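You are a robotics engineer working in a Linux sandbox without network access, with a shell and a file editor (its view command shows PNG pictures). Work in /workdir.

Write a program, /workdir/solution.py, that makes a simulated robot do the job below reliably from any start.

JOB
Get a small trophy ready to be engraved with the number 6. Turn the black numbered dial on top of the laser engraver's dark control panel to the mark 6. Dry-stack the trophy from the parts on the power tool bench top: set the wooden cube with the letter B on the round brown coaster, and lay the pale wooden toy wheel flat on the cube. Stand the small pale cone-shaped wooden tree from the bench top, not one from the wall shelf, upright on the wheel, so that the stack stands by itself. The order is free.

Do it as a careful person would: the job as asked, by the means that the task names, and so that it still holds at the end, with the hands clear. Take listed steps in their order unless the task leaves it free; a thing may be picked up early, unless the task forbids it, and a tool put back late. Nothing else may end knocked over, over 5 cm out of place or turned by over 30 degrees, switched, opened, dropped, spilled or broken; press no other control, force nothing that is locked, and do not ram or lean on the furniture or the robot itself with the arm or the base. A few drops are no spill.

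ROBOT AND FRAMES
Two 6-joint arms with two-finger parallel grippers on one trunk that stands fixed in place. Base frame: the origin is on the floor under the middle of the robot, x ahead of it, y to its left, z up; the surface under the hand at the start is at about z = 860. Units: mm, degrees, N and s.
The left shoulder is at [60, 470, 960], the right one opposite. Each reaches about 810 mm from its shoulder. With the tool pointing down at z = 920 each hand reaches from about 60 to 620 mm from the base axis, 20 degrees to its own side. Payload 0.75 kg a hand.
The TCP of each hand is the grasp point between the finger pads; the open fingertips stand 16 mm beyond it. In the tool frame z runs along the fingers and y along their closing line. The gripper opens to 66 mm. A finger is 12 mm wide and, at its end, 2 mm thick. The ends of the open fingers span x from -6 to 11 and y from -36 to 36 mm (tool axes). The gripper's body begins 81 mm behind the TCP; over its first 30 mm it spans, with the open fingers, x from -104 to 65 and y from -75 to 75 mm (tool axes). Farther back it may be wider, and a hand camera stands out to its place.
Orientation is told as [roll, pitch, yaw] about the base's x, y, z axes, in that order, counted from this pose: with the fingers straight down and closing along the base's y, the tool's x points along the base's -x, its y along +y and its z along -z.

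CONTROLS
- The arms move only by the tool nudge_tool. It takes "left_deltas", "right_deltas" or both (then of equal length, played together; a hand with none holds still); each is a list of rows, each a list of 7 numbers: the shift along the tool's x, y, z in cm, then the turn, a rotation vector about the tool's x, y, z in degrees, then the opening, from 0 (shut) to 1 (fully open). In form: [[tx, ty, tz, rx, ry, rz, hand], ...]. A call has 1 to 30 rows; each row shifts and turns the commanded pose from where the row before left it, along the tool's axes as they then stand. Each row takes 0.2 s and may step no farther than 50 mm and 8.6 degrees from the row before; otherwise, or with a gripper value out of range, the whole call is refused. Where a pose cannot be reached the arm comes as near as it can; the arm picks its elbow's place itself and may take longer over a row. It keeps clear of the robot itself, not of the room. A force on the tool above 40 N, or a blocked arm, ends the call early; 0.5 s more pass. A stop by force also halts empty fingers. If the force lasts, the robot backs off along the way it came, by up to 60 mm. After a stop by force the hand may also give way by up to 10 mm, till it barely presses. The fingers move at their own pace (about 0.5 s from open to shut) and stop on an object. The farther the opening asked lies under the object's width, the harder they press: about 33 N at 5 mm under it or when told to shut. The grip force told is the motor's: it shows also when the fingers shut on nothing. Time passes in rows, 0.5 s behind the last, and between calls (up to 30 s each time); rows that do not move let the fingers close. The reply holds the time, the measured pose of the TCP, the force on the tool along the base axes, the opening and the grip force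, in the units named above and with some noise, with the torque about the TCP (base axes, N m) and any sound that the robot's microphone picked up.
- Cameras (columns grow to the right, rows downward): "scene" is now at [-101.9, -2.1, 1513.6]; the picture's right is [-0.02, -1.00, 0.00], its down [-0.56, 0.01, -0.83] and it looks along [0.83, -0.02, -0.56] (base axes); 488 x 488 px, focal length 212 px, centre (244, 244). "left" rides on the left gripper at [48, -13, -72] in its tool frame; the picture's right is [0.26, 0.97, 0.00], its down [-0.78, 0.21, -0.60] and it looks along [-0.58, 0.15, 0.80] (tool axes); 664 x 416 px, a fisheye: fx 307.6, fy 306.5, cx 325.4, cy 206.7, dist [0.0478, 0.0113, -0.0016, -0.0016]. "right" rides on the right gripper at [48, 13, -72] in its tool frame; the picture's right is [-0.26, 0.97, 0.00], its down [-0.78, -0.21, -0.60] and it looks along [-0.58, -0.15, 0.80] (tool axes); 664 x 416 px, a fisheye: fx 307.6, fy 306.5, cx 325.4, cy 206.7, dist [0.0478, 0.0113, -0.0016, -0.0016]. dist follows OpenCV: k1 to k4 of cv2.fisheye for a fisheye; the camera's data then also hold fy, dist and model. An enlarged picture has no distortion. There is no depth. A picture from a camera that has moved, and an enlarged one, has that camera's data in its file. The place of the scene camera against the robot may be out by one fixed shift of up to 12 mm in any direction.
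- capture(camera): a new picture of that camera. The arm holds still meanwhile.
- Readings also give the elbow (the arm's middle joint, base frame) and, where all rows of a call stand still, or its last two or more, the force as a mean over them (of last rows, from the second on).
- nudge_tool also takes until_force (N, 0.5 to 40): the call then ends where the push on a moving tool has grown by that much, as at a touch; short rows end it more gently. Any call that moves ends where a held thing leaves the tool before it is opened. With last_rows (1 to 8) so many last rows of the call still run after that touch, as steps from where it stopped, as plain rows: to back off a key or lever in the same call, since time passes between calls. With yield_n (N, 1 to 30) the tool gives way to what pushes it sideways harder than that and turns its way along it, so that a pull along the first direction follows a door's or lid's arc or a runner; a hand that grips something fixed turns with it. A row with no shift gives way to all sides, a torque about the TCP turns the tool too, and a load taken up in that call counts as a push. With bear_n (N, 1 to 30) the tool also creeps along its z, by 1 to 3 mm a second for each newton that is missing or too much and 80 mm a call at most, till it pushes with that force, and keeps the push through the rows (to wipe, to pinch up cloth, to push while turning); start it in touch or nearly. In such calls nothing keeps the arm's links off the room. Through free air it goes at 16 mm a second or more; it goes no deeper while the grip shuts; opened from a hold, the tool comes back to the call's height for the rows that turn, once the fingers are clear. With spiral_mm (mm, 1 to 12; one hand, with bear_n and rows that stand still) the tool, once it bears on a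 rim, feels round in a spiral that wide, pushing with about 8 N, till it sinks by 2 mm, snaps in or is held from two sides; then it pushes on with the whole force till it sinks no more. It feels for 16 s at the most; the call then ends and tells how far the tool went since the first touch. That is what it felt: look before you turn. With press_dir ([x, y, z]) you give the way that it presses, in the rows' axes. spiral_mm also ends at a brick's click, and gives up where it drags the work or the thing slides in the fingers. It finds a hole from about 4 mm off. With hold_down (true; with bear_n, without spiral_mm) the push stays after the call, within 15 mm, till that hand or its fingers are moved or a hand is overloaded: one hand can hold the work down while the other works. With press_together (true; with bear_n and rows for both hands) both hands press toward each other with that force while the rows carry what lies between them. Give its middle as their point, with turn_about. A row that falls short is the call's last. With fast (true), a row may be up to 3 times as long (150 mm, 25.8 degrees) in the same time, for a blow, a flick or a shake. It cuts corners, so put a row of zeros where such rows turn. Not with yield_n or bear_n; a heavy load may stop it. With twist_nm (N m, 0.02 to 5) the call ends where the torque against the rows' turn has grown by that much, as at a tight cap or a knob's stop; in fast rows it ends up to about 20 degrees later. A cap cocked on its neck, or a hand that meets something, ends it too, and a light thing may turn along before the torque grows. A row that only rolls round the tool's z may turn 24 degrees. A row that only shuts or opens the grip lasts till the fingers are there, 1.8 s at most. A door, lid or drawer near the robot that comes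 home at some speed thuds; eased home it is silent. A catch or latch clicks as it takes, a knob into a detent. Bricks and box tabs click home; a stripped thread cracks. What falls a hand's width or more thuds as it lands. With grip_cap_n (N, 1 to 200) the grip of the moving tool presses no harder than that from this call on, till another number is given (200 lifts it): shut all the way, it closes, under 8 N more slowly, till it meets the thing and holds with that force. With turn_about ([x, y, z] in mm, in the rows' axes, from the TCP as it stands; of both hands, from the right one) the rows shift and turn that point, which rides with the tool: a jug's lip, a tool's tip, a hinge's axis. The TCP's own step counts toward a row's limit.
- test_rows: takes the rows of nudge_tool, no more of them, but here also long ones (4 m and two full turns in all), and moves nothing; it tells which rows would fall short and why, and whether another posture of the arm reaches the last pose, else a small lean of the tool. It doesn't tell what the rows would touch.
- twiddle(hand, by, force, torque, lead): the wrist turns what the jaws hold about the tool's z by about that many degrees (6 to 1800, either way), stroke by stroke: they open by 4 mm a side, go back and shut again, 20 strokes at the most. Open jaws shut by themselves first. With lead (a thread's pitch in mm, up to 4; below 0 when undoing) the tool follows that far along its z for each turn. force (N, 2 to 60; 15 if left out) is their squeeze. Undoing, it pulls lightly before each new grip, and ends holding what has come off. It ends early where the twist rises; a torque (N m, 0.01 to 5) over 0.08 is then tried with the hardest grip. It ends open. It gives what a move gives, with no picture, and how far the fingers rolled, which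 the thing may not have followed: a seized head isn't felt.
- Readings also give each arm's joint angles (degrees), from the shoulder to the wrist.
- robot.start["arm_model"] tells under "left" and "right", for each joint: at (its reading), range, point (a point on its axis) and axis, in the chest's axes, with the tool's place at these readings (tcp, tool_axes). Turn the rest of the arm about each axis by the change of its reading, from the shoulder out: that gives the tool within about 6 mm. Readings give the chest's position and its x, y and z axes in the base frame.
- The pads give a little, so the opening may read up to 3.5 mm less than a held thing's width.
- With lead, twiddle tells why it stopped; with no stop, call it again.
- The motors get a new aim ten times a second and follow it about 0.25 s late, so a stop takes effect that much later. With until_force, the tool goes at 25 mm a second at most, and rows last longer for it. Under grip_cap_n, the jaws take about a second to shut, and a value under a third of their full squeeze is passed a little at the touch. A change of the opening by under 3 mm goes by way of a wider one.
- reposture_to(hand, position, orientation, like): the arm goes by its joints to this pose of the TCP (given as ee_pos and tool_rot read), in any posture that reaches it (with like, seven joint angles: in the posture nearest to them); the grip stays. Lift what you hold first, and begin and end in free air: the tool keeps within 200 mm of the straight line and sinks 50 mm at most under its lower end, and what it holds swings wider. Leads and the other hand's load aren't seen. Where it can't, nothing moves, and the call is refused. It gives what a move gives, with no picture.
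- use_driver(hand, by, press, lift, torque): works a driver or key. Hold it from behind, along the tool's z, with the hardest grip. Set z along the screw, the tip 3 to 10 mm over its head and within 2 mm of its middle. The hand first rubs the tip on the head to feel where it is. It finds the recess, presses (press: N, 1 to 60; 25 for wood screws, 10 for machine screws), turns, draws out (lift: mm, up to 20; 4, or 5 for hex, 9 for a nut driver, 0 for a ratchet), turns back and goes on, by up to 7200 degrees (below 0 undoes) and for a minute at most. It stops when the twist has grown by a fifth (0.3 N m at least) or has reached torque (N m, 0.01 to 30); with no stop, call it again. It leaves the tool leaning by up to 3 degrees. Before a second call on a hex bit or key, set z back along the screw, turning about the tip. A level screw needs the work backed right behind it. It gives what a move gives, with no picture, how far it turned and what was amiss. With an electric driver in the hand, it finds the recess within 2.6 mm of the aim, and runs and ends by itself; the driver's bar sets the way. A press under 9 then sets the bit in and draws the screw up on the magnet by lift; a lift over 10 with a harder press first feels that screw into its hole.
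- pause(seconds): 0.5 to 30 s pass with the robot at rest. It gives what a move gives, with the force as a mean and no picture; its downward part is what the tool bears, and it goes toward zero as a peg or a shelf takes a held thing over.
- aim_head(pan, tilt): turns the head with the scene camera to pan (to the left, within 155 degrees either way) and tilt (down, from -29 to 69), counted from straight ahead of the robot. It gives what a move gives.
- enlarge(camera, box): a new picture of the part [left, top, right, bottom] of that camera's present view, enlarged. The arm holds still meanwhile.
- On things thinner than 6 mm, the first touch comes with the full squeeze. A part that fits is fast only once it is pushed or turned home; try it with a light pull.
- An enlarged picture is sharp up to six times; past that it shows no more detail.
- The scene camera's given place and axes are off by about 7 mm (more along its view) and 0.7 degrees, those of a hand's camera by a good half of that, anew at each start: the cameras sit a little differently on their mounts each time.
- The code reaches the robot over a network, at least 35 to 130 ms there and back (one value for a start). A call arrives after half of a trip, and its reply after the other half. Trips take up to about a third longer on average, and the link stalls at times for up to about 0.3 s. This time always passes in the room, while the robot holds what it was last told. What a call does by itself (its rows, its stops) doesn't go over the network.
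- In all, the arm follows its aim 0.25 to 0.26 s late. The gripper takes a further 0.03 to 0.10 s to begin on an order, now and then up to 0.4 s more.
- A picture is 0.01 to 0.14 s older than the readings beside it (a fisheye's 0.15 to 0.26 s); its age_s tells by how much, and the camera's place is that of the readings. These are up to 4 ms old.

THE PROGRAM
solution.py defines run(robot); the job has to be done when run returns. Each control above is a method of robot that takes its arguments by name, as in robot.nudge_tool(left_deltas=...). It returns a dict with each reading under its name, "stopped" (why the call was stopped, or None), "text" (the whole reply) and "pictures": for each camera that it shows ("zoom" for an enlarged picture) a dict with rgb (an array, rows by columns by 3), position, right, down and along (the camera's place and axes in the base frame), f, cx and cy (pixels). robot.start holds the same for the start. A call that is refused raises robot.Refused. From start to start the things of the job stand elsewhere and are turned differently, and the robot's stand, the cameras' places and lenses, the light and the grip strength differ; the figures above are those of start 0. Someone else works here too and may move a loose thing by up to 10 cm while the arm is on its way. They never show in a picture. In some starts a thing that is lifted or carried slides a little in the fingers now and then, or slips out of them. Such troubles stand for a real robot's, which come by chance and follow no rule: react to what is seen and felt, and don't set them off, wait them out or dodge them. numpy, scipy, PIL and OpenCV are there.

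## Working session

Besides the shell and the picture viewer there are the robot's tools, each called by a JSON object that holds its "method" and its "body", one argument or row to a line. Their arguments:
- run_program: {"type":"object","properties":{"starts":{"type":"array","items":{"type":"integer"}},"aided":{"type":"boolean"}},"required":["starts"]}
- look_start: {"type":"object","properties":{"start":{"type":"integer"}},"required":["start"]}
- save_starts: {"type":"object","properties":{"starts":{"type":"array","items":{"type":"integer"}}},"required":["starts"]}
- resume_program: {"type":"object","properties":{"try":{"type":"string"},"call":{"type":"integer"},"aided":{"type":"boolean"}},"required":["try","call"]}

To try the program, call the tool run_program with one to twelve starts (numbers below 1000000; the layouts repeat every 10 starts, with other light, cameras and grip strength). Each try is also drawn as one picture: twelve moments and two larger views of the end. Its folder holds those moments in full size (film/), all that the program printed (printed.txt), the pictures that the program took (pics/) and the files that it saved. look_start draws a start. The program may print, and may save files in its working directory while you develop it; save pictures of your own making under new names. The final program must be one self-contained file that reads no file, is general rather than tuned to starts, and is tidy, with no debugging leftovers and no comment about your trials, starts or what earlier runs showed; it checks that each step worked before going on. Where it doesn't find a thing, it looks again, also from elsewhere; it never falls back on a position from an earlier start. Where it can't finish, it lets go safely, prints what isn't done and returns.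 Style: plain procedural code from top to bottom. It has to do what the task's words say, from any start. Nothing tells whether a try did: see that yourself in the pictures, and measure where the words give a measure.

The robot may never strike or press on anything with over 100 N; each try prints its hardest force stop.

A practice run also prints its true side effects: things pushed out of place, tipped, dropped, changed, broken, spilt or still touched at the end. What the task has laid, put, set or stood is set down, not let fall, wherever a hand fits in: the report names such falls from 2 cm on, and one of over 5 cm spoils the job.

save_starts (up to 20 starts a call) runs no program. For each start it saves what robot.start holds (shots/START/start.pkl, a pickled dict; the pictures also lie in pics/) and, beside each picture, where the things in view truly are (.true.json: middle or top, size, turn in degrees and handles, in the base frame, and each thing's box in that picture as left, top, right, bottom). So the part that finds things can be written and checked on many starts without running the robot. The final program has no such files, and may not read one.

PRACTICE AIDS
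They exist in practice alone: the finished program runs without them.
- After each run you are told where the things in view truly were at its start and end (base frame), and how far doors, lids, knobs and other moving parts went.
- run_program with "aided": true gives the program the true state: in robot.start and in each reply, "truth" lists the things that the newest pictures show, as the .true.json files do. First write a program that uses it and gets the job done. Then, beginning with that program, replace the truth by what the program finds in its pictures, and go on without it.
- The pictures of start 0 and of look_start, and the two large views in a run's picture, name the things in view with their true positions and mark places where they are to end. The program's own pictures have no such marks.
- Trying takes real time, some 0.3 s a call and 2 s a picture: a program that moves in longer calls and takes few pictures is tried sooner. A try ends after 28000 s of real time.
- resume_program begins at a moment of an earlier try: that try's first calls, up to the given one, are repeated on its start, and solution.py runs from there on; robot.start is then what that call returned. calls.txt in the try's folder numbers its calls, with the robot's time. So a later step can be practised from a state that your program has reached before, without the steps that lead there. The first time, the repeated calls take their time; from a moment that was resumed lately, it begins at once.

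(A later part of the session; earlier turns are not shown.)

```bash
cd /workdir/dev; ls; wc -l s*.py; cat build.sh
```

```text
an0.py
an1.py
an2.py
an3.py
an4.py
an5.py
an6.py
base0.py
build.sh
dbg.py
e1.py
e2.py
e3.py
e4.py
e5.py
e6.py
e7.py
fake.py
harness.py
logger.py
looks.pkl
lying.pkl
mounts.pkl
s0_head.py
s1_vision.py
s2_arm.py
s3_survey.py
s4_plan.py
s5_job.py
t1.py
t10.py
t11.py
t12.py
t13.py
t14.py
t15.py
t16.py
t17.py
t18.py
t19.py
t2.py
t20.py
t21.py
t22.py
t23.py
t24.py
t25.py
t26.py
t27.py
t28.py
t29.py
t3.py
t30.py
t4.py
t5.py
t6.py
t7.py
t8.py
t9.py
v2
v4
w_50_105.pkl
w_50_213.pkl
w_50_238.pkl
w_51_109.pkl
w_51_144.pkl
w_51_182.pkl
w_53_132.pkl
w_55_109.pkl
w_55_138.pkl
w_55_145.pkl
w_55_64.pkl
w_57_109.pkl
w_57_147.pkl
w_58_139.pkl
w_58_45.pkl
w_62.pkl
w_66.pkl
worlds.pkl
  110 s0_head.py
  336 s1_vision.py
  290 s2_arm.py
  189 s3_survey.py
  193 s4_plan.py
  259 s5_job.py
 1377 total
cd /workdir/dev; cat s0_head.py s1_vision.py s2_arm.py s3_survey.py s4_plan.py s5_job.py > ../final.py
if [ "$1" = final ]; then cp ../final.py ../solution.py; elif [ "$1" = drop ]; then (cat ../final.py logger.py; echo "$2"; cat harness.py) > ../solution.py; else cat ../final.py logger.py > ../solution.py; fi; python3 -m py_compile ../solution.py
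```

```bash
cd /workdir/dev; cat s0_head.py s1_vision.py
```

```text
"""Turn the engraver's dial to 6 and stack cube, wheel and tree on the coaster.

The head camera maps the bench and finds the parts by fitting their outlines.
Each hand finds its true pose in that map by matching its own picture to the
bench's grain, since the motors' readings are off by millimetres and degrees.
Lengths are in mm, angles in degrees, poses are 4 x 4 matrices.
"""
from functools import cache
from itertools import islice, product

import cv2
import numpy as np
from scipy.spatial.transform import Rotation

BENCH_Z = 860.0
PANEL_Z = BENCH_Z + 190.0
MAP_LOW, MAP_HIGH = (210, -470), (860, 470)
STACK = ["coaster", "cube", "wheel", "tree"]
HEIGHT = {"coaster": 14.0, "cube": 40.0, "wheel": 14.0, "tree": 102.0}

# Round parts as (radius, height) from the foot up, and the circles that show on them.
PROFILE = {
    "coaster": [(43.5, 0), (44.7, 1.5), (44.7, 12.5), (43.5, 14)],
    "wheel": [(20.9, 0), (23.7, 2.8), (23.7, 10.9), (20.9, 14)],
    "tree": [(24.8, 0), (26, 9.7), (16.8, 31), (21.8, 31), (11.5, 54), (15.6, 54), (6.2, 76), (9.5, 76), (1, 101)],
    "knob": [(7, 0), (7, 14), (15.3, 14), (15.3, 20.5), (13.5, 22)],
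}
CIRCLES = {
    "coaster": [(44.7, 1.5), (44.7, 12.5), (36.7, 14)],
    "wheel": [(23.7, 2.8), (23.7, 10.9), (20.9, 14), (16.8, 14), (7, 14), (2.7, 14)],
    "tree": PROFILE["tree"][:-1],
    "knob": [(7, 0), (15.3, 14), (15.3, 20.5)],
}

# Bodies to keep clear of, as (x, y, bottom, top, half length, half width, rounding) in each thing's frame.
# The engraver's frame lies at the foot of its dial.
SOLIDS = {
    "coaster": [(0, 0, 0, 14, 0, 0, 45)],
    "cube": [(0, 0, 0, 40, 18, 18, 2)],
    "wheel": [(0, 0, 0, 14, 0, 0, 24)],
    "tree": [(0, 0, 0, 15, 0, 0, 26), (0, 0, 15, 45, 0, 0, 22), (0, 0, 45, 70, 0, 0, 16), (0, 0, 70, 102, 0, 0, 8)],
    "panel": [(15, 250, -190, 0, 175, 300, 0), (-174, 0, -108, -72, 14, 18, 0), (-180, 270, -32, -12, 22, 70, 0),
              (-110, 0, 0, 10, 0, 20, 13)],
    "knob": [(0, 0, 0, 24, 0, 0, 16)],
}
CLUTTER_HEIGHT = 75.0
GOOD_FIT = {"coaster": 0.35, "cube": 0.33, "wheel": 0.35, "tree": 0.3, "panel": 0.3, "knob": 0.4}
SURE_FIT = 0.48
OFF_CENTRE = 11.0

# The tilts at which a part may be found, most likely first: it may have fallen over or lean on the stack.
REST_TILTS = {"cube": [0, 90, 25, 45], "wheel": [0, 20, 90, 45, 70], "tree": [0, 104, 85, 20]}

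# The cube's letter in cells of 2 mm. It is painted on the top, and upright on the side that its foot points to.
LETTER = np.array([[cell == "#" for cell in row] for row in [
    ".............",
    ".#########...",
    ".##########..",
    ".###....###..",
    ".###....###..",
    ".##########..",
    ".#########...",
    ".###....###..",
    ".###.....###.",
    ".###.....###.",
    ".###########.",
    ".##########..",
    "............."]])
CUBE_FACES = [(0, 0, 0), (90, 0, 0), (180, 0, 0), (-90, 0, 0), (0, 90, 0), (0, -90, 0)]

# The dial's marks lie 30 degrees apart, clockwise, with the middle of the scale toward the display.
MARK_STEP, MIDDLE_MARK, WANTED_MARK = 30.0, 4.5, 6

# The arm: link lengths, and how far each joint rests from its aim when it last went down or up in angle.
# The shoulder's lag grows with the reach.
UPPER_ARM, FOREARM, HAND = 305.9, 300.0, 199.7
JOINT_LAG = np.array([[0.1, 0.1, 0.6, 0.15, 0.45, 0.2], [-0.1, -0.35, -0.05, -0.15, -0.05, -0.2]])
SHOULDER_LAG_PER_MM = np.array([0.0049, 0.0015])
# With the elbow bent less than this, the joints' friction alone can read as a force that stops a move.
STRETCHED = 40.0
OPEN_WIDTH = 66.0
# What the readings may be off by: a shift against the map that both arms share, then each arm's six joints.
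ERROR_SPREAD = np.array([10, 10, 4, *[0.5, 0.5, 0.5, 1.5, 1.5, 2] * 2])
# What one picture tells of the tool's pose at best, along and about the base's axes.
SIGHT_DOUBT = np.diag([0.7, 0.7, 0.7, 0.25, 0.25, 0.25]) ** 2

# How far from a thing the hand stops to look, and how high over a goal.
LOOK_FROM, HOVER = 60.0, 20.0
# Risks that call for a detour, and that rule a move out.
AWKWARD, BLOCKED = 9.0, 1000.0
ROUNDS = 24

# One open finger in the tool frame: its outline as the hand camera sees it, and its hull.
FINGER_EDGE = [(-13.3, 36.1, -20), (-1.4, 32.9, 15.4), (8.5, 33.2, 15.8), (14.8, 46.5, -15)]
FINGER_HULL = [(-2, 32.5, 16), (9, 32.5, 16), (9, 35, 16), (-2, 35, 16), (21, 57, -38), (21, 37, -38),
               (-23, 37, -50), (31, 39, -52), (31, 60, -52), (-28, 60, -55), (22, 39, -75), (-28, 39, -75)]

# Spheres (x, y, z, radius) round a finger, from its inner face, and round the rest of the hand, with a margin.
FINGER_BALLS = np.array([(3.5, 1.5, 11, 5.5), (2, 6, -3, 11), (1, 11, -20, 17), (-9, 15, -42, 18), (12, 15, -42, 18),
                         (-14, 16, -62, 19), (16, 16, -62, 19)])
HAND_BALLS = np.array([*[(0, y, -90, 28) for y in range(-60, 61, 30)], (52, -14, -84, 19), (52, 14, -84, 19),
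                       (-92, 0, -120, 38), (-50, 0, -128, 28), (0, 0, -125, 40), (0, 0, -165, 39)])

# How things are gripped: the height on the thing, how far along the tool that spot lies, the best tilt,
# the least and greatest tilt against the thing's own axis, and the width that the fingers then read.
GRIP_HEIGHT = {"cube": 22.0, "wheel": 9.5, "tree": 29.5, "knob": 18.0}
GRIP_DEPTH = {"cube": 7.0, "wheel": 11.0, "tree": 5.0, "knob": 10.0}
GRIP_TILT = {"cube": 25.0, "wheel": 20.0, "tree": 35.0, "knob": 25.0}
GRIP_TILTS = {"cube": (0, 180), "wheel": (0, 100), "tree": (20, 150), "knob": (0, 60)}
GRIP_WIDTH = {"cube": (34, 47), "wheel": (41, 51), "tree": (24, 54), "knob": (24, 36)}


# ---------------------------------------------------------------- poses and cameras

def frame(position=(0, 0, 0), turn=(0, 0, 0)):
    """Poses from positions and rotation vectors."""
    position, turn = np.broadcast_arrays(np.asarray(position, float), np.asarray(turn, float))
    pose = np.zeros(position.shape[:-1] + (4, 4))
    matrices = Rotation.from_rotvec(np.radians(turn).reshape(-1, 3)).as_matrix()
    pose[..., :3, :3] = matrices.reshape(position.shape + (3,))
    pose[..., :3, 3] = position
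    pose[..., 3, 3] = 1
    return pose


def turn_of(pose):
    return Rotation.from_matrix(pose[..., :3, :3]).as_rotvec(degrees=True)


def place_points(pose, points):
    return np.asarray(points, float) @ np.swapaxes(pose[..., :3, :3], -1, -2) + pose[..., None, :3, 3]


def shifted(pose, by):
    return frame(by) @ pose


def lifted(pose, height):
    return shifted(pose, (0, 0, height))


def backed(pose, length):
    return pose @ frame((0, 0, -length))


def offset(pose, change, pivot):
    """The pose shifted, and turned about a pivot, by six numbers along the base's axes."""
    return frame(change[..., :3] + pivot, change[..., 3:]) @ shifted(pose, -pivot)


def change_to(start, end):
    """The six numbers that offset the start, about its own origin, to the end."""
    return np.array([*(end - start)[:3, 3], *turn_of(end @ np.linalg.inv(start))])


def turned(pose, pivot, angles):
    """The pose turned about the upright line through a pivot."""
    return offset(pose, np.multiply.outer(angles, np.eye(6)[5]), pivot)


def middle_of(name, pose):
    return pose[:3, 3] + pose[:3, 2] * min(HEIGHT.get(name, 0) / 2, 35)


def is_upright(pose):
    return pose[2, 2] > 0.99


def shows_turn(name, pose):
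    """Whether a turn about the upright changes how a thing looks."""
    return name not in PROFILE or not is_upright(pose)


def distance(one, other):
    return np.linalg.norm((one - other)[..., :3, 3], axis=-1)


def heading(vector):
    return np.degrees(np.arctan2(vector[..., 1], vector[..., 0]))


def wrap(angle, period=360.0):
    return (angle + period / 2) % period - period / 2


def as_view(picture):
    pose = frame(picture["position"])
    pose[:3, :3] = np.transpose([picture["right"], picture["down"], picture["along"]])
    return {"rgb": np.asarray(picture["rgb"], np.uint8), "pose": pose, "dist": picture.get("dist"),
            "focal": np.array([picture["f"], picture.get("fy", picture["f"])]),
            "centre": np.array([picture["cx"], picture["cy"]]) - 0.5}


def project(view, points):
    local = (points - view["pose"][:3, 3]) @ view["pose"][:3, :3]
    if view["dist"] is None:
        scale = 1 / np.maximum(local[..., 2], 1e-3)
    else:
        radius = np.hypot(local[..., 0], local[..., 1]) + 1e-9
        angle = np.minimum(np.arctan2(radius, local[..., 2]), 1.5)
        scale = angle * np.polyval([*view["dist"][::-1], 1], angle ** 2) / radius
    return view["centre"] + view["focal"] * local[..., :2] * scale[..., None]


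def rays(view, pixels):
    flat = (pixels - view["centre"]) / view["focal"]
    ahead = np.ones(flat.shape[:-1])
    if view["dist"] is not None:
        angle = radius = np.linalg.norm(flat, axis=-1) + 1e-9
        for _ in range(6):
            angle = radius / np.polyval([*view["dist"][::-1], 1], angle ** 2)
        ahead = radius / np.tan(angle)
    local = np.concatenate([flat, ahead[..., None]], axis=-1)
    return (local / np.linalg.norm(local, axis=-1, keepdims=True)) @ view["pose"][:3, :3].T


def on_plane(view, pixels, z):
    way, eye = rays(view, pixels), view["pose"][:3, 3]
    return eye + way * ((z - eye[2]) / np.minimum(way[..., 2:], -1e-3))


def pixel_grid(shape):
    return np.dstack(np.meshgrid(np.arange(shape[1]), np.arange(shape[0]))).astype(float)


def sample(image, pixels):
    """The image's values at a 2-D array of pixel places; zero outside it."""
    return cv2.remap(image, np.clip(pixels, -9, 9999).astype(np.float32), None, cv2.INTER_LINEAR)


def blur(image, sigma):
    return cv2.GaussianBlur(image, (0, 0), sigma)


def grow(mask, pixels):
    """The mask widened by so many pixels, or narrowed if they are negative."""
    disc = cv2.getStructuringElement(cv2.MORPH_ELLIPSE, (2 * abs(pixels) + 1,) * 2)
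    return (cv2.dilate if pixels > 0 else cv2.erode)(mask.astype(np.uint8), disc) > 0


def depth_in(mask):
    """How many pixels inside the mask each pixel lies."""
    return cv2.distanceTransform(mask.astype(np.uint8), cv2.DIST_L2, 3)


def top_view(tiles, z):
    """Pictures from one place, joined into a view straight down on the plane z, at 1 mm a pixel."""
    eye = tiles[0]["pose"][:3, 3]
    view = {"pose": frame(eye, (180, 0, 0)), "dist": None,
            "focal": np.full(2, eye[2] - z), "centre": np.array([eye[0] - MAP_LOW[0], MAP_HIGH[1] - eye[1]])}
    points = on_plane(view, pixel_grid(np.subtract(MAP_HIGH, MAP_LOW)[::-1]), z)
    total, weights = 0, 1e-6
    for tile in tiles:
        pixels = project(tile, points)
        weight = np.minimum(pixels, np.array(tile["rgb"].shape[1::-1]) - 1 - pixels).min(-1).clip(0)
        total = total + sample(tile["rgb"], pixels) * weight[..., None]
        weights = weights + weight[..., None]
    view["rgb"] = (total / weights).astype(np.uint8)
    # The tint is the colour against the bench's, which fills the brightest third of the view.
    image = colours(view["rgb"], 1.5)
    warmth = image[..., 0] + image[..., 2]
    view["tint"] = tint = image - np.median(image[warmth > np.percentile(warmth[weights[..., 0] > 1], 67)], 0)
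    view["dark"] = (tint[..., 2] < -0.17) | (tint[..., 0] < -0.8)
    wood = grow(~view["dark"] & (abs(tint[..., 1]) < 0.12), -3)
    _, labels, stats, _ = cv2.connectedComponentsWithStats(wood.astype(np.uint8))
    view["bench"] = hull_mask(view, np.argwhere(labels == np.r_[0, stats[1:, 4]].argmax())[:, ::-1])
    return view


def colours(rgb, sigma=0.8):
    """Brightness, redness and yellowness as logarithms, so that the light only adds to them."""
    red, green, blue = np.log(blur(rgb.astype(np.float32), sigma) + 10).transpose(2, 0, 1)
    return np.dstack([(red + green + blue) / 3, red - green, green - blue])


def hull_mask(view, pixels):
    mask = np.zeros(view["rgb"].shape[:2], np.uint8)
    return cv2.fillConvexPoly(mask, cv2.convexHull(np.clip(pixels, -9999, 9999).astype(np.int32)), 1) > 0


def cover(view, poses):
    """Where these things show in the picture."""
    mask = np.zeros(view["rgb"].shape[:2], bool)
    ring = circle_edges(1, 0)[:, :2]
    for name, pose in poses.items():
        for x, y, bottom, top, length, width, rounding in SOLIDS[name]:
            rim = (x, y) + np.sign(ring + 1e-6) * (length, width) + ring * rounding
            points = [(*spot, z) for spot in rim for z in (bottom, top)]
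            mask |= hull_mask(view, project(view, place_points(pose, points)))
    return mask


# ---------------------------------------------------------------- outlines and their fit

def line_edges(corners, closed=False, spacing=2.0):
    """Rows of point and direction along a chain of corners."""
    corners = np.asarray(corners, float)
    rows = []
    for start, end in zip(corners, np.roll(corners, -1, 0) if closed else corners[1:]):
        length = np.linalg.norm(end - start)
        count = max(1, int(length / spacing))
        rows += [[*(start + (end - start) * (i + 0.5) / count), *((end - start) / length)] for i in range(count)]
    return np.array(rows)


def circle_edges(radius, z, x=0.0, y=0.0):
    angle = np.linspace(0, 2 * np.pi, int(12 + 2.5 * radius), endpoint=False)
    cos, sin = np.cos(angle), np.sin(angle)
    return np.column_stack([x + radius * cos, y + radius * sin, z + 0 * cos, -sin, cos, 0 * cos])


def box_edges(x0, x1, y0, y1, z, spacing=2.0):
    return line_edges([(x0, y0, z), (x1, y0, z), (x1, y1, z), (x0, y1, z)], True, spacing)


@cache
def skin(name):
    """Points along a part's edges, in its own frame."""
    if name == "cube":
        return np.vstack([box_edges(-20, 20, -20, 20, z) for z in (0, 40)])[:, :3]
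    return np.vstack([circle_edges(radius, z) for radius, z in PROFILE[name]])[:, :3]


@cache
def cube_turns():
    """The 24 turns that leave the cube's outline as it is, four for each face that they bring to the top."""
    return np.array([frame((0, 0, 20), turn) @ frame((0, 0, -20), (0, 0, quarter))
                     for turn in CUBE_FACES for quarter in range(0, 360, 90)])


def cube_edges(eye):
    """The borders of the faces that show, or of their paint, and the outline along the bevels."""
    rows = []
    for index, face in enumerate(cube_turns()):
        out, _, up = np.linalg.solve(face, [*eye, 1])[:3] - (18, 0, 40)
        outline, painted = (up > 0) != (up + out > 0), index < 8
        if painted and up > 0.2 * np.linalg.norm(eye):
            rows.append(line_edges(place_points(face, [(15.4, -15.4, 40), (15.4, 15.4, 40)])))
        if outline or up > 0 and not painted:
            rows.append(line_edges(place_points(face, [(18, -18, 40), (18, 18, 40)]), spacing=2 if outline else 4))
    return np.vstack(rows)


def round_edges(name, eye):
    rows = [circle_edges(radius, z) for radius, z in CIRCLES[name]]
    profile = PROFILE[name]
    for (r0, z0), (r1, z1) in zip(profile, profile[1:]):
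        if z1 - z0 < 4:
            continue
        cos = (r0 + (r1 - r0) / (z1 - z0) * (eye[2] - z0)) / max(np.hypot(*eye[:2]), 1e-6)
        for side in (-1, 1) if abs(cos) < 1 else ():
            angle = np.arctan2(eye[1], eye[0]) + side * np.arccos(cos)
            rows.append(line_edges([(r * np.cos(angle), r * np.sin(angle), z) for r, z in [(r0, z0), (r1, z1)]]))
    rows = np.vstack(rows)
    way = eye - rows[:, :3]
    sight = rows[:, :3] + np.arange(1.5, 90, 1.5)[:, None, None] * way / np.linalg.norm(way, axis=1)[:, None]
    radii, levels = np.transpose(profile)
    inside = np.hypot(sight[..., 0], sight[..., 1]) < np.interp(sight[..., 2], levels, radii, 0, 0) - 0.6
    return rows[~inside.any(0)]


def panel_edges():
    """The dial's plate, the display, the two buttons and the panel's sides, about the dial's foot."""
    return np.vstack([box_edges(-37, 37, -37, 37, 0), box_edges(94, 122, -37, 37, 0, 4),
                      box_edges(-160, 190, -50, 50, 0, 10),
                      circle_edges(11, 8, -110, 20), circle_edges(11, 8, -110, -20)])


def edges_of(name, eye):
    """The edges of a thing that show from the eye, both in the thing's own frame."""
    if name == "panel":
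        return np.vstack([panel_edges(), round_edges("knob", eye)])
    if name == "fingers":
        return np.vstack([line_edges(np.multiply(FINGER_EDGE, (1, side, 1)), spacing=1.0) for side in (-1, 1)])
    return cube_edges(eye) if name == "cube" else round_edges(name, eye)


def edge_fields(view):
    """Edge strength and direction (as a doubled angle) at three degrees of blur."""
    if "fields" not in view:
        image = colours(view["rgb"]) * np.float32([1, 3, 2])
        dx, dy = [cv2.Sobel(image, cv2.CV_32F, i, 1 - i, scale=1 / 8) for i in (1, 0)]
        xx, yy, xy = (dx * dx).sum(-1), (dy * dy).sum(-1), (dx * dy).sum(-1)
        field = np.dstack([yy - xx, -2 * xy]) / (cv2.dilate(xx + yy, np.ones((5, 5))) + 0.03 ** 2)[..., None]
        field[view.get("hidden", False)] = 0
        view["fields"] = [blur(field, 2.5), blur(field, 1.2), field]
    return view["fields"]


def open_edges(view, name, pose):
    """The thing's edges that lie in the picture and not behind anything known."""
    eye = np.linalg.solve(pose, view["pose"][:, 3])[:3]
    edges = edges_of(name, eye)
    seen = np.ones(view["rgb"].shape[:2], np.float32) - view.get("hidden", 0)
    return edges[sample(seen, project(view, place_points(pose, edges[:, :3]))[None])[0] > 0.99]


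def edge_scores(view, field, edges, poses):
    """For each pose, how well the picture's edges run along the thing's: 1 at best, 0 by chance."""
    pixels = project(view, place_points(poses, edges[:, :3]))
    run = project(view, place_points(poses, edges[:, :3] + edges[:, 3:] * 0.5)) - pixels
    du, dv = run[..., 0], run[..., 1]
    found = sample(field, pixels)
    return ((found[..., 0] * (du * du - dv * dv) + found[..., 1] * 2 * du * dv) / (du * du + dv * dv + 1e-9)).mean(1)


def fit(view, name, guess, spread, seeds=None):
    """The best pose near the guess and its score. Spread tells how near, for three shifts and three turns."""
    random = np.random.default_rng(0)
    spread = np.asarray(spread, float)
    pivot = middle_of(name, guess)
    fields = edge_fields(view)
    count = int(np.clip(np.prod(1 + spread / 2), 200, 2500))
    changes = random.uniform(-1, 1, (count, 6)) * spread if seeds is None else seeds
    step = np.minimum(spread / 3, [2, 2, 2, 4, 4, 4])
    pose = guess
    for generation in range(21):
        if generation % 3 == 0:
            edges = open_edges(view, name, pose)
        if len(edges) < 25:
            return guess, 0.0
        scores = edge_scores(view, fields[min(generation // 5, 2)], edges, offset(guess, changes, pivot))
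        doubt = 0.015 * ((changes / np.maximum(spread, 1e-6)) ** 2).sum(1)
        best = np.argsort(doubt - scores)[:24]
        pose, score = offset(guess, changes[best[0]], pivot), scores[best[0]]
        parent, one, other = changes[random.choice(best, (3, 120))]
        noise = random.normal(size=(120, 6)) * step * 0.8 ** generation
        children = parent + (one - other) * random.uniform(0, 1.3, (120, 1)) + noise
        changes = np.vstack([changes[best], children.clip(-1.5 * spread, 1.5 * spread)])
    return pose, float(score)


def cube_attitude(view, pose):
    """Of the cube's poses with this outline, the one whose two letters agree best with the picture."""
    options = pose @ cube_turns()
    faces = options[:, None] @ cube_turns()[[0, 4]]
    cells = np.pad((pixel_grid(LETTER.shape).reshape(-1, 2) - 6) * (2, -2), ((0, 0), (0, 1)), constant_values=40)
    points = place_points(faces.reshape(-1, 4, 4), cells)
    _, red, yellow = np.moveaxis(sample(colours(view["rgb"]), project(view, points)), -1, 0)
    warmth = red + yellow
    pattern, letter = warmth - warmth.mean(1, keepdims=True), LETTER.ravel() - LETTER.mean()
    likeness = pattern @ letter / (np.linalg.norm(pattern, axis=1) + 1) / np.linalg.norm(letter)
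    sight = view["pose"][:3, 3] - points.mean(1)
    facing = (faces.reshape(-1, 4, 4)[:, :3, 2] * sight).sum(1) / np.linalg.norm(sight, axis=1)
    evidence = (2 * likeness + (warmth < -0.4).mean(1) - 1) * (facing * 4 - 0.5).clip(0, 1)
    return options[np.argmax(evidence.reshape(-1, 2).sum(1) + 0.25 * options[:, 2, 2])]
```

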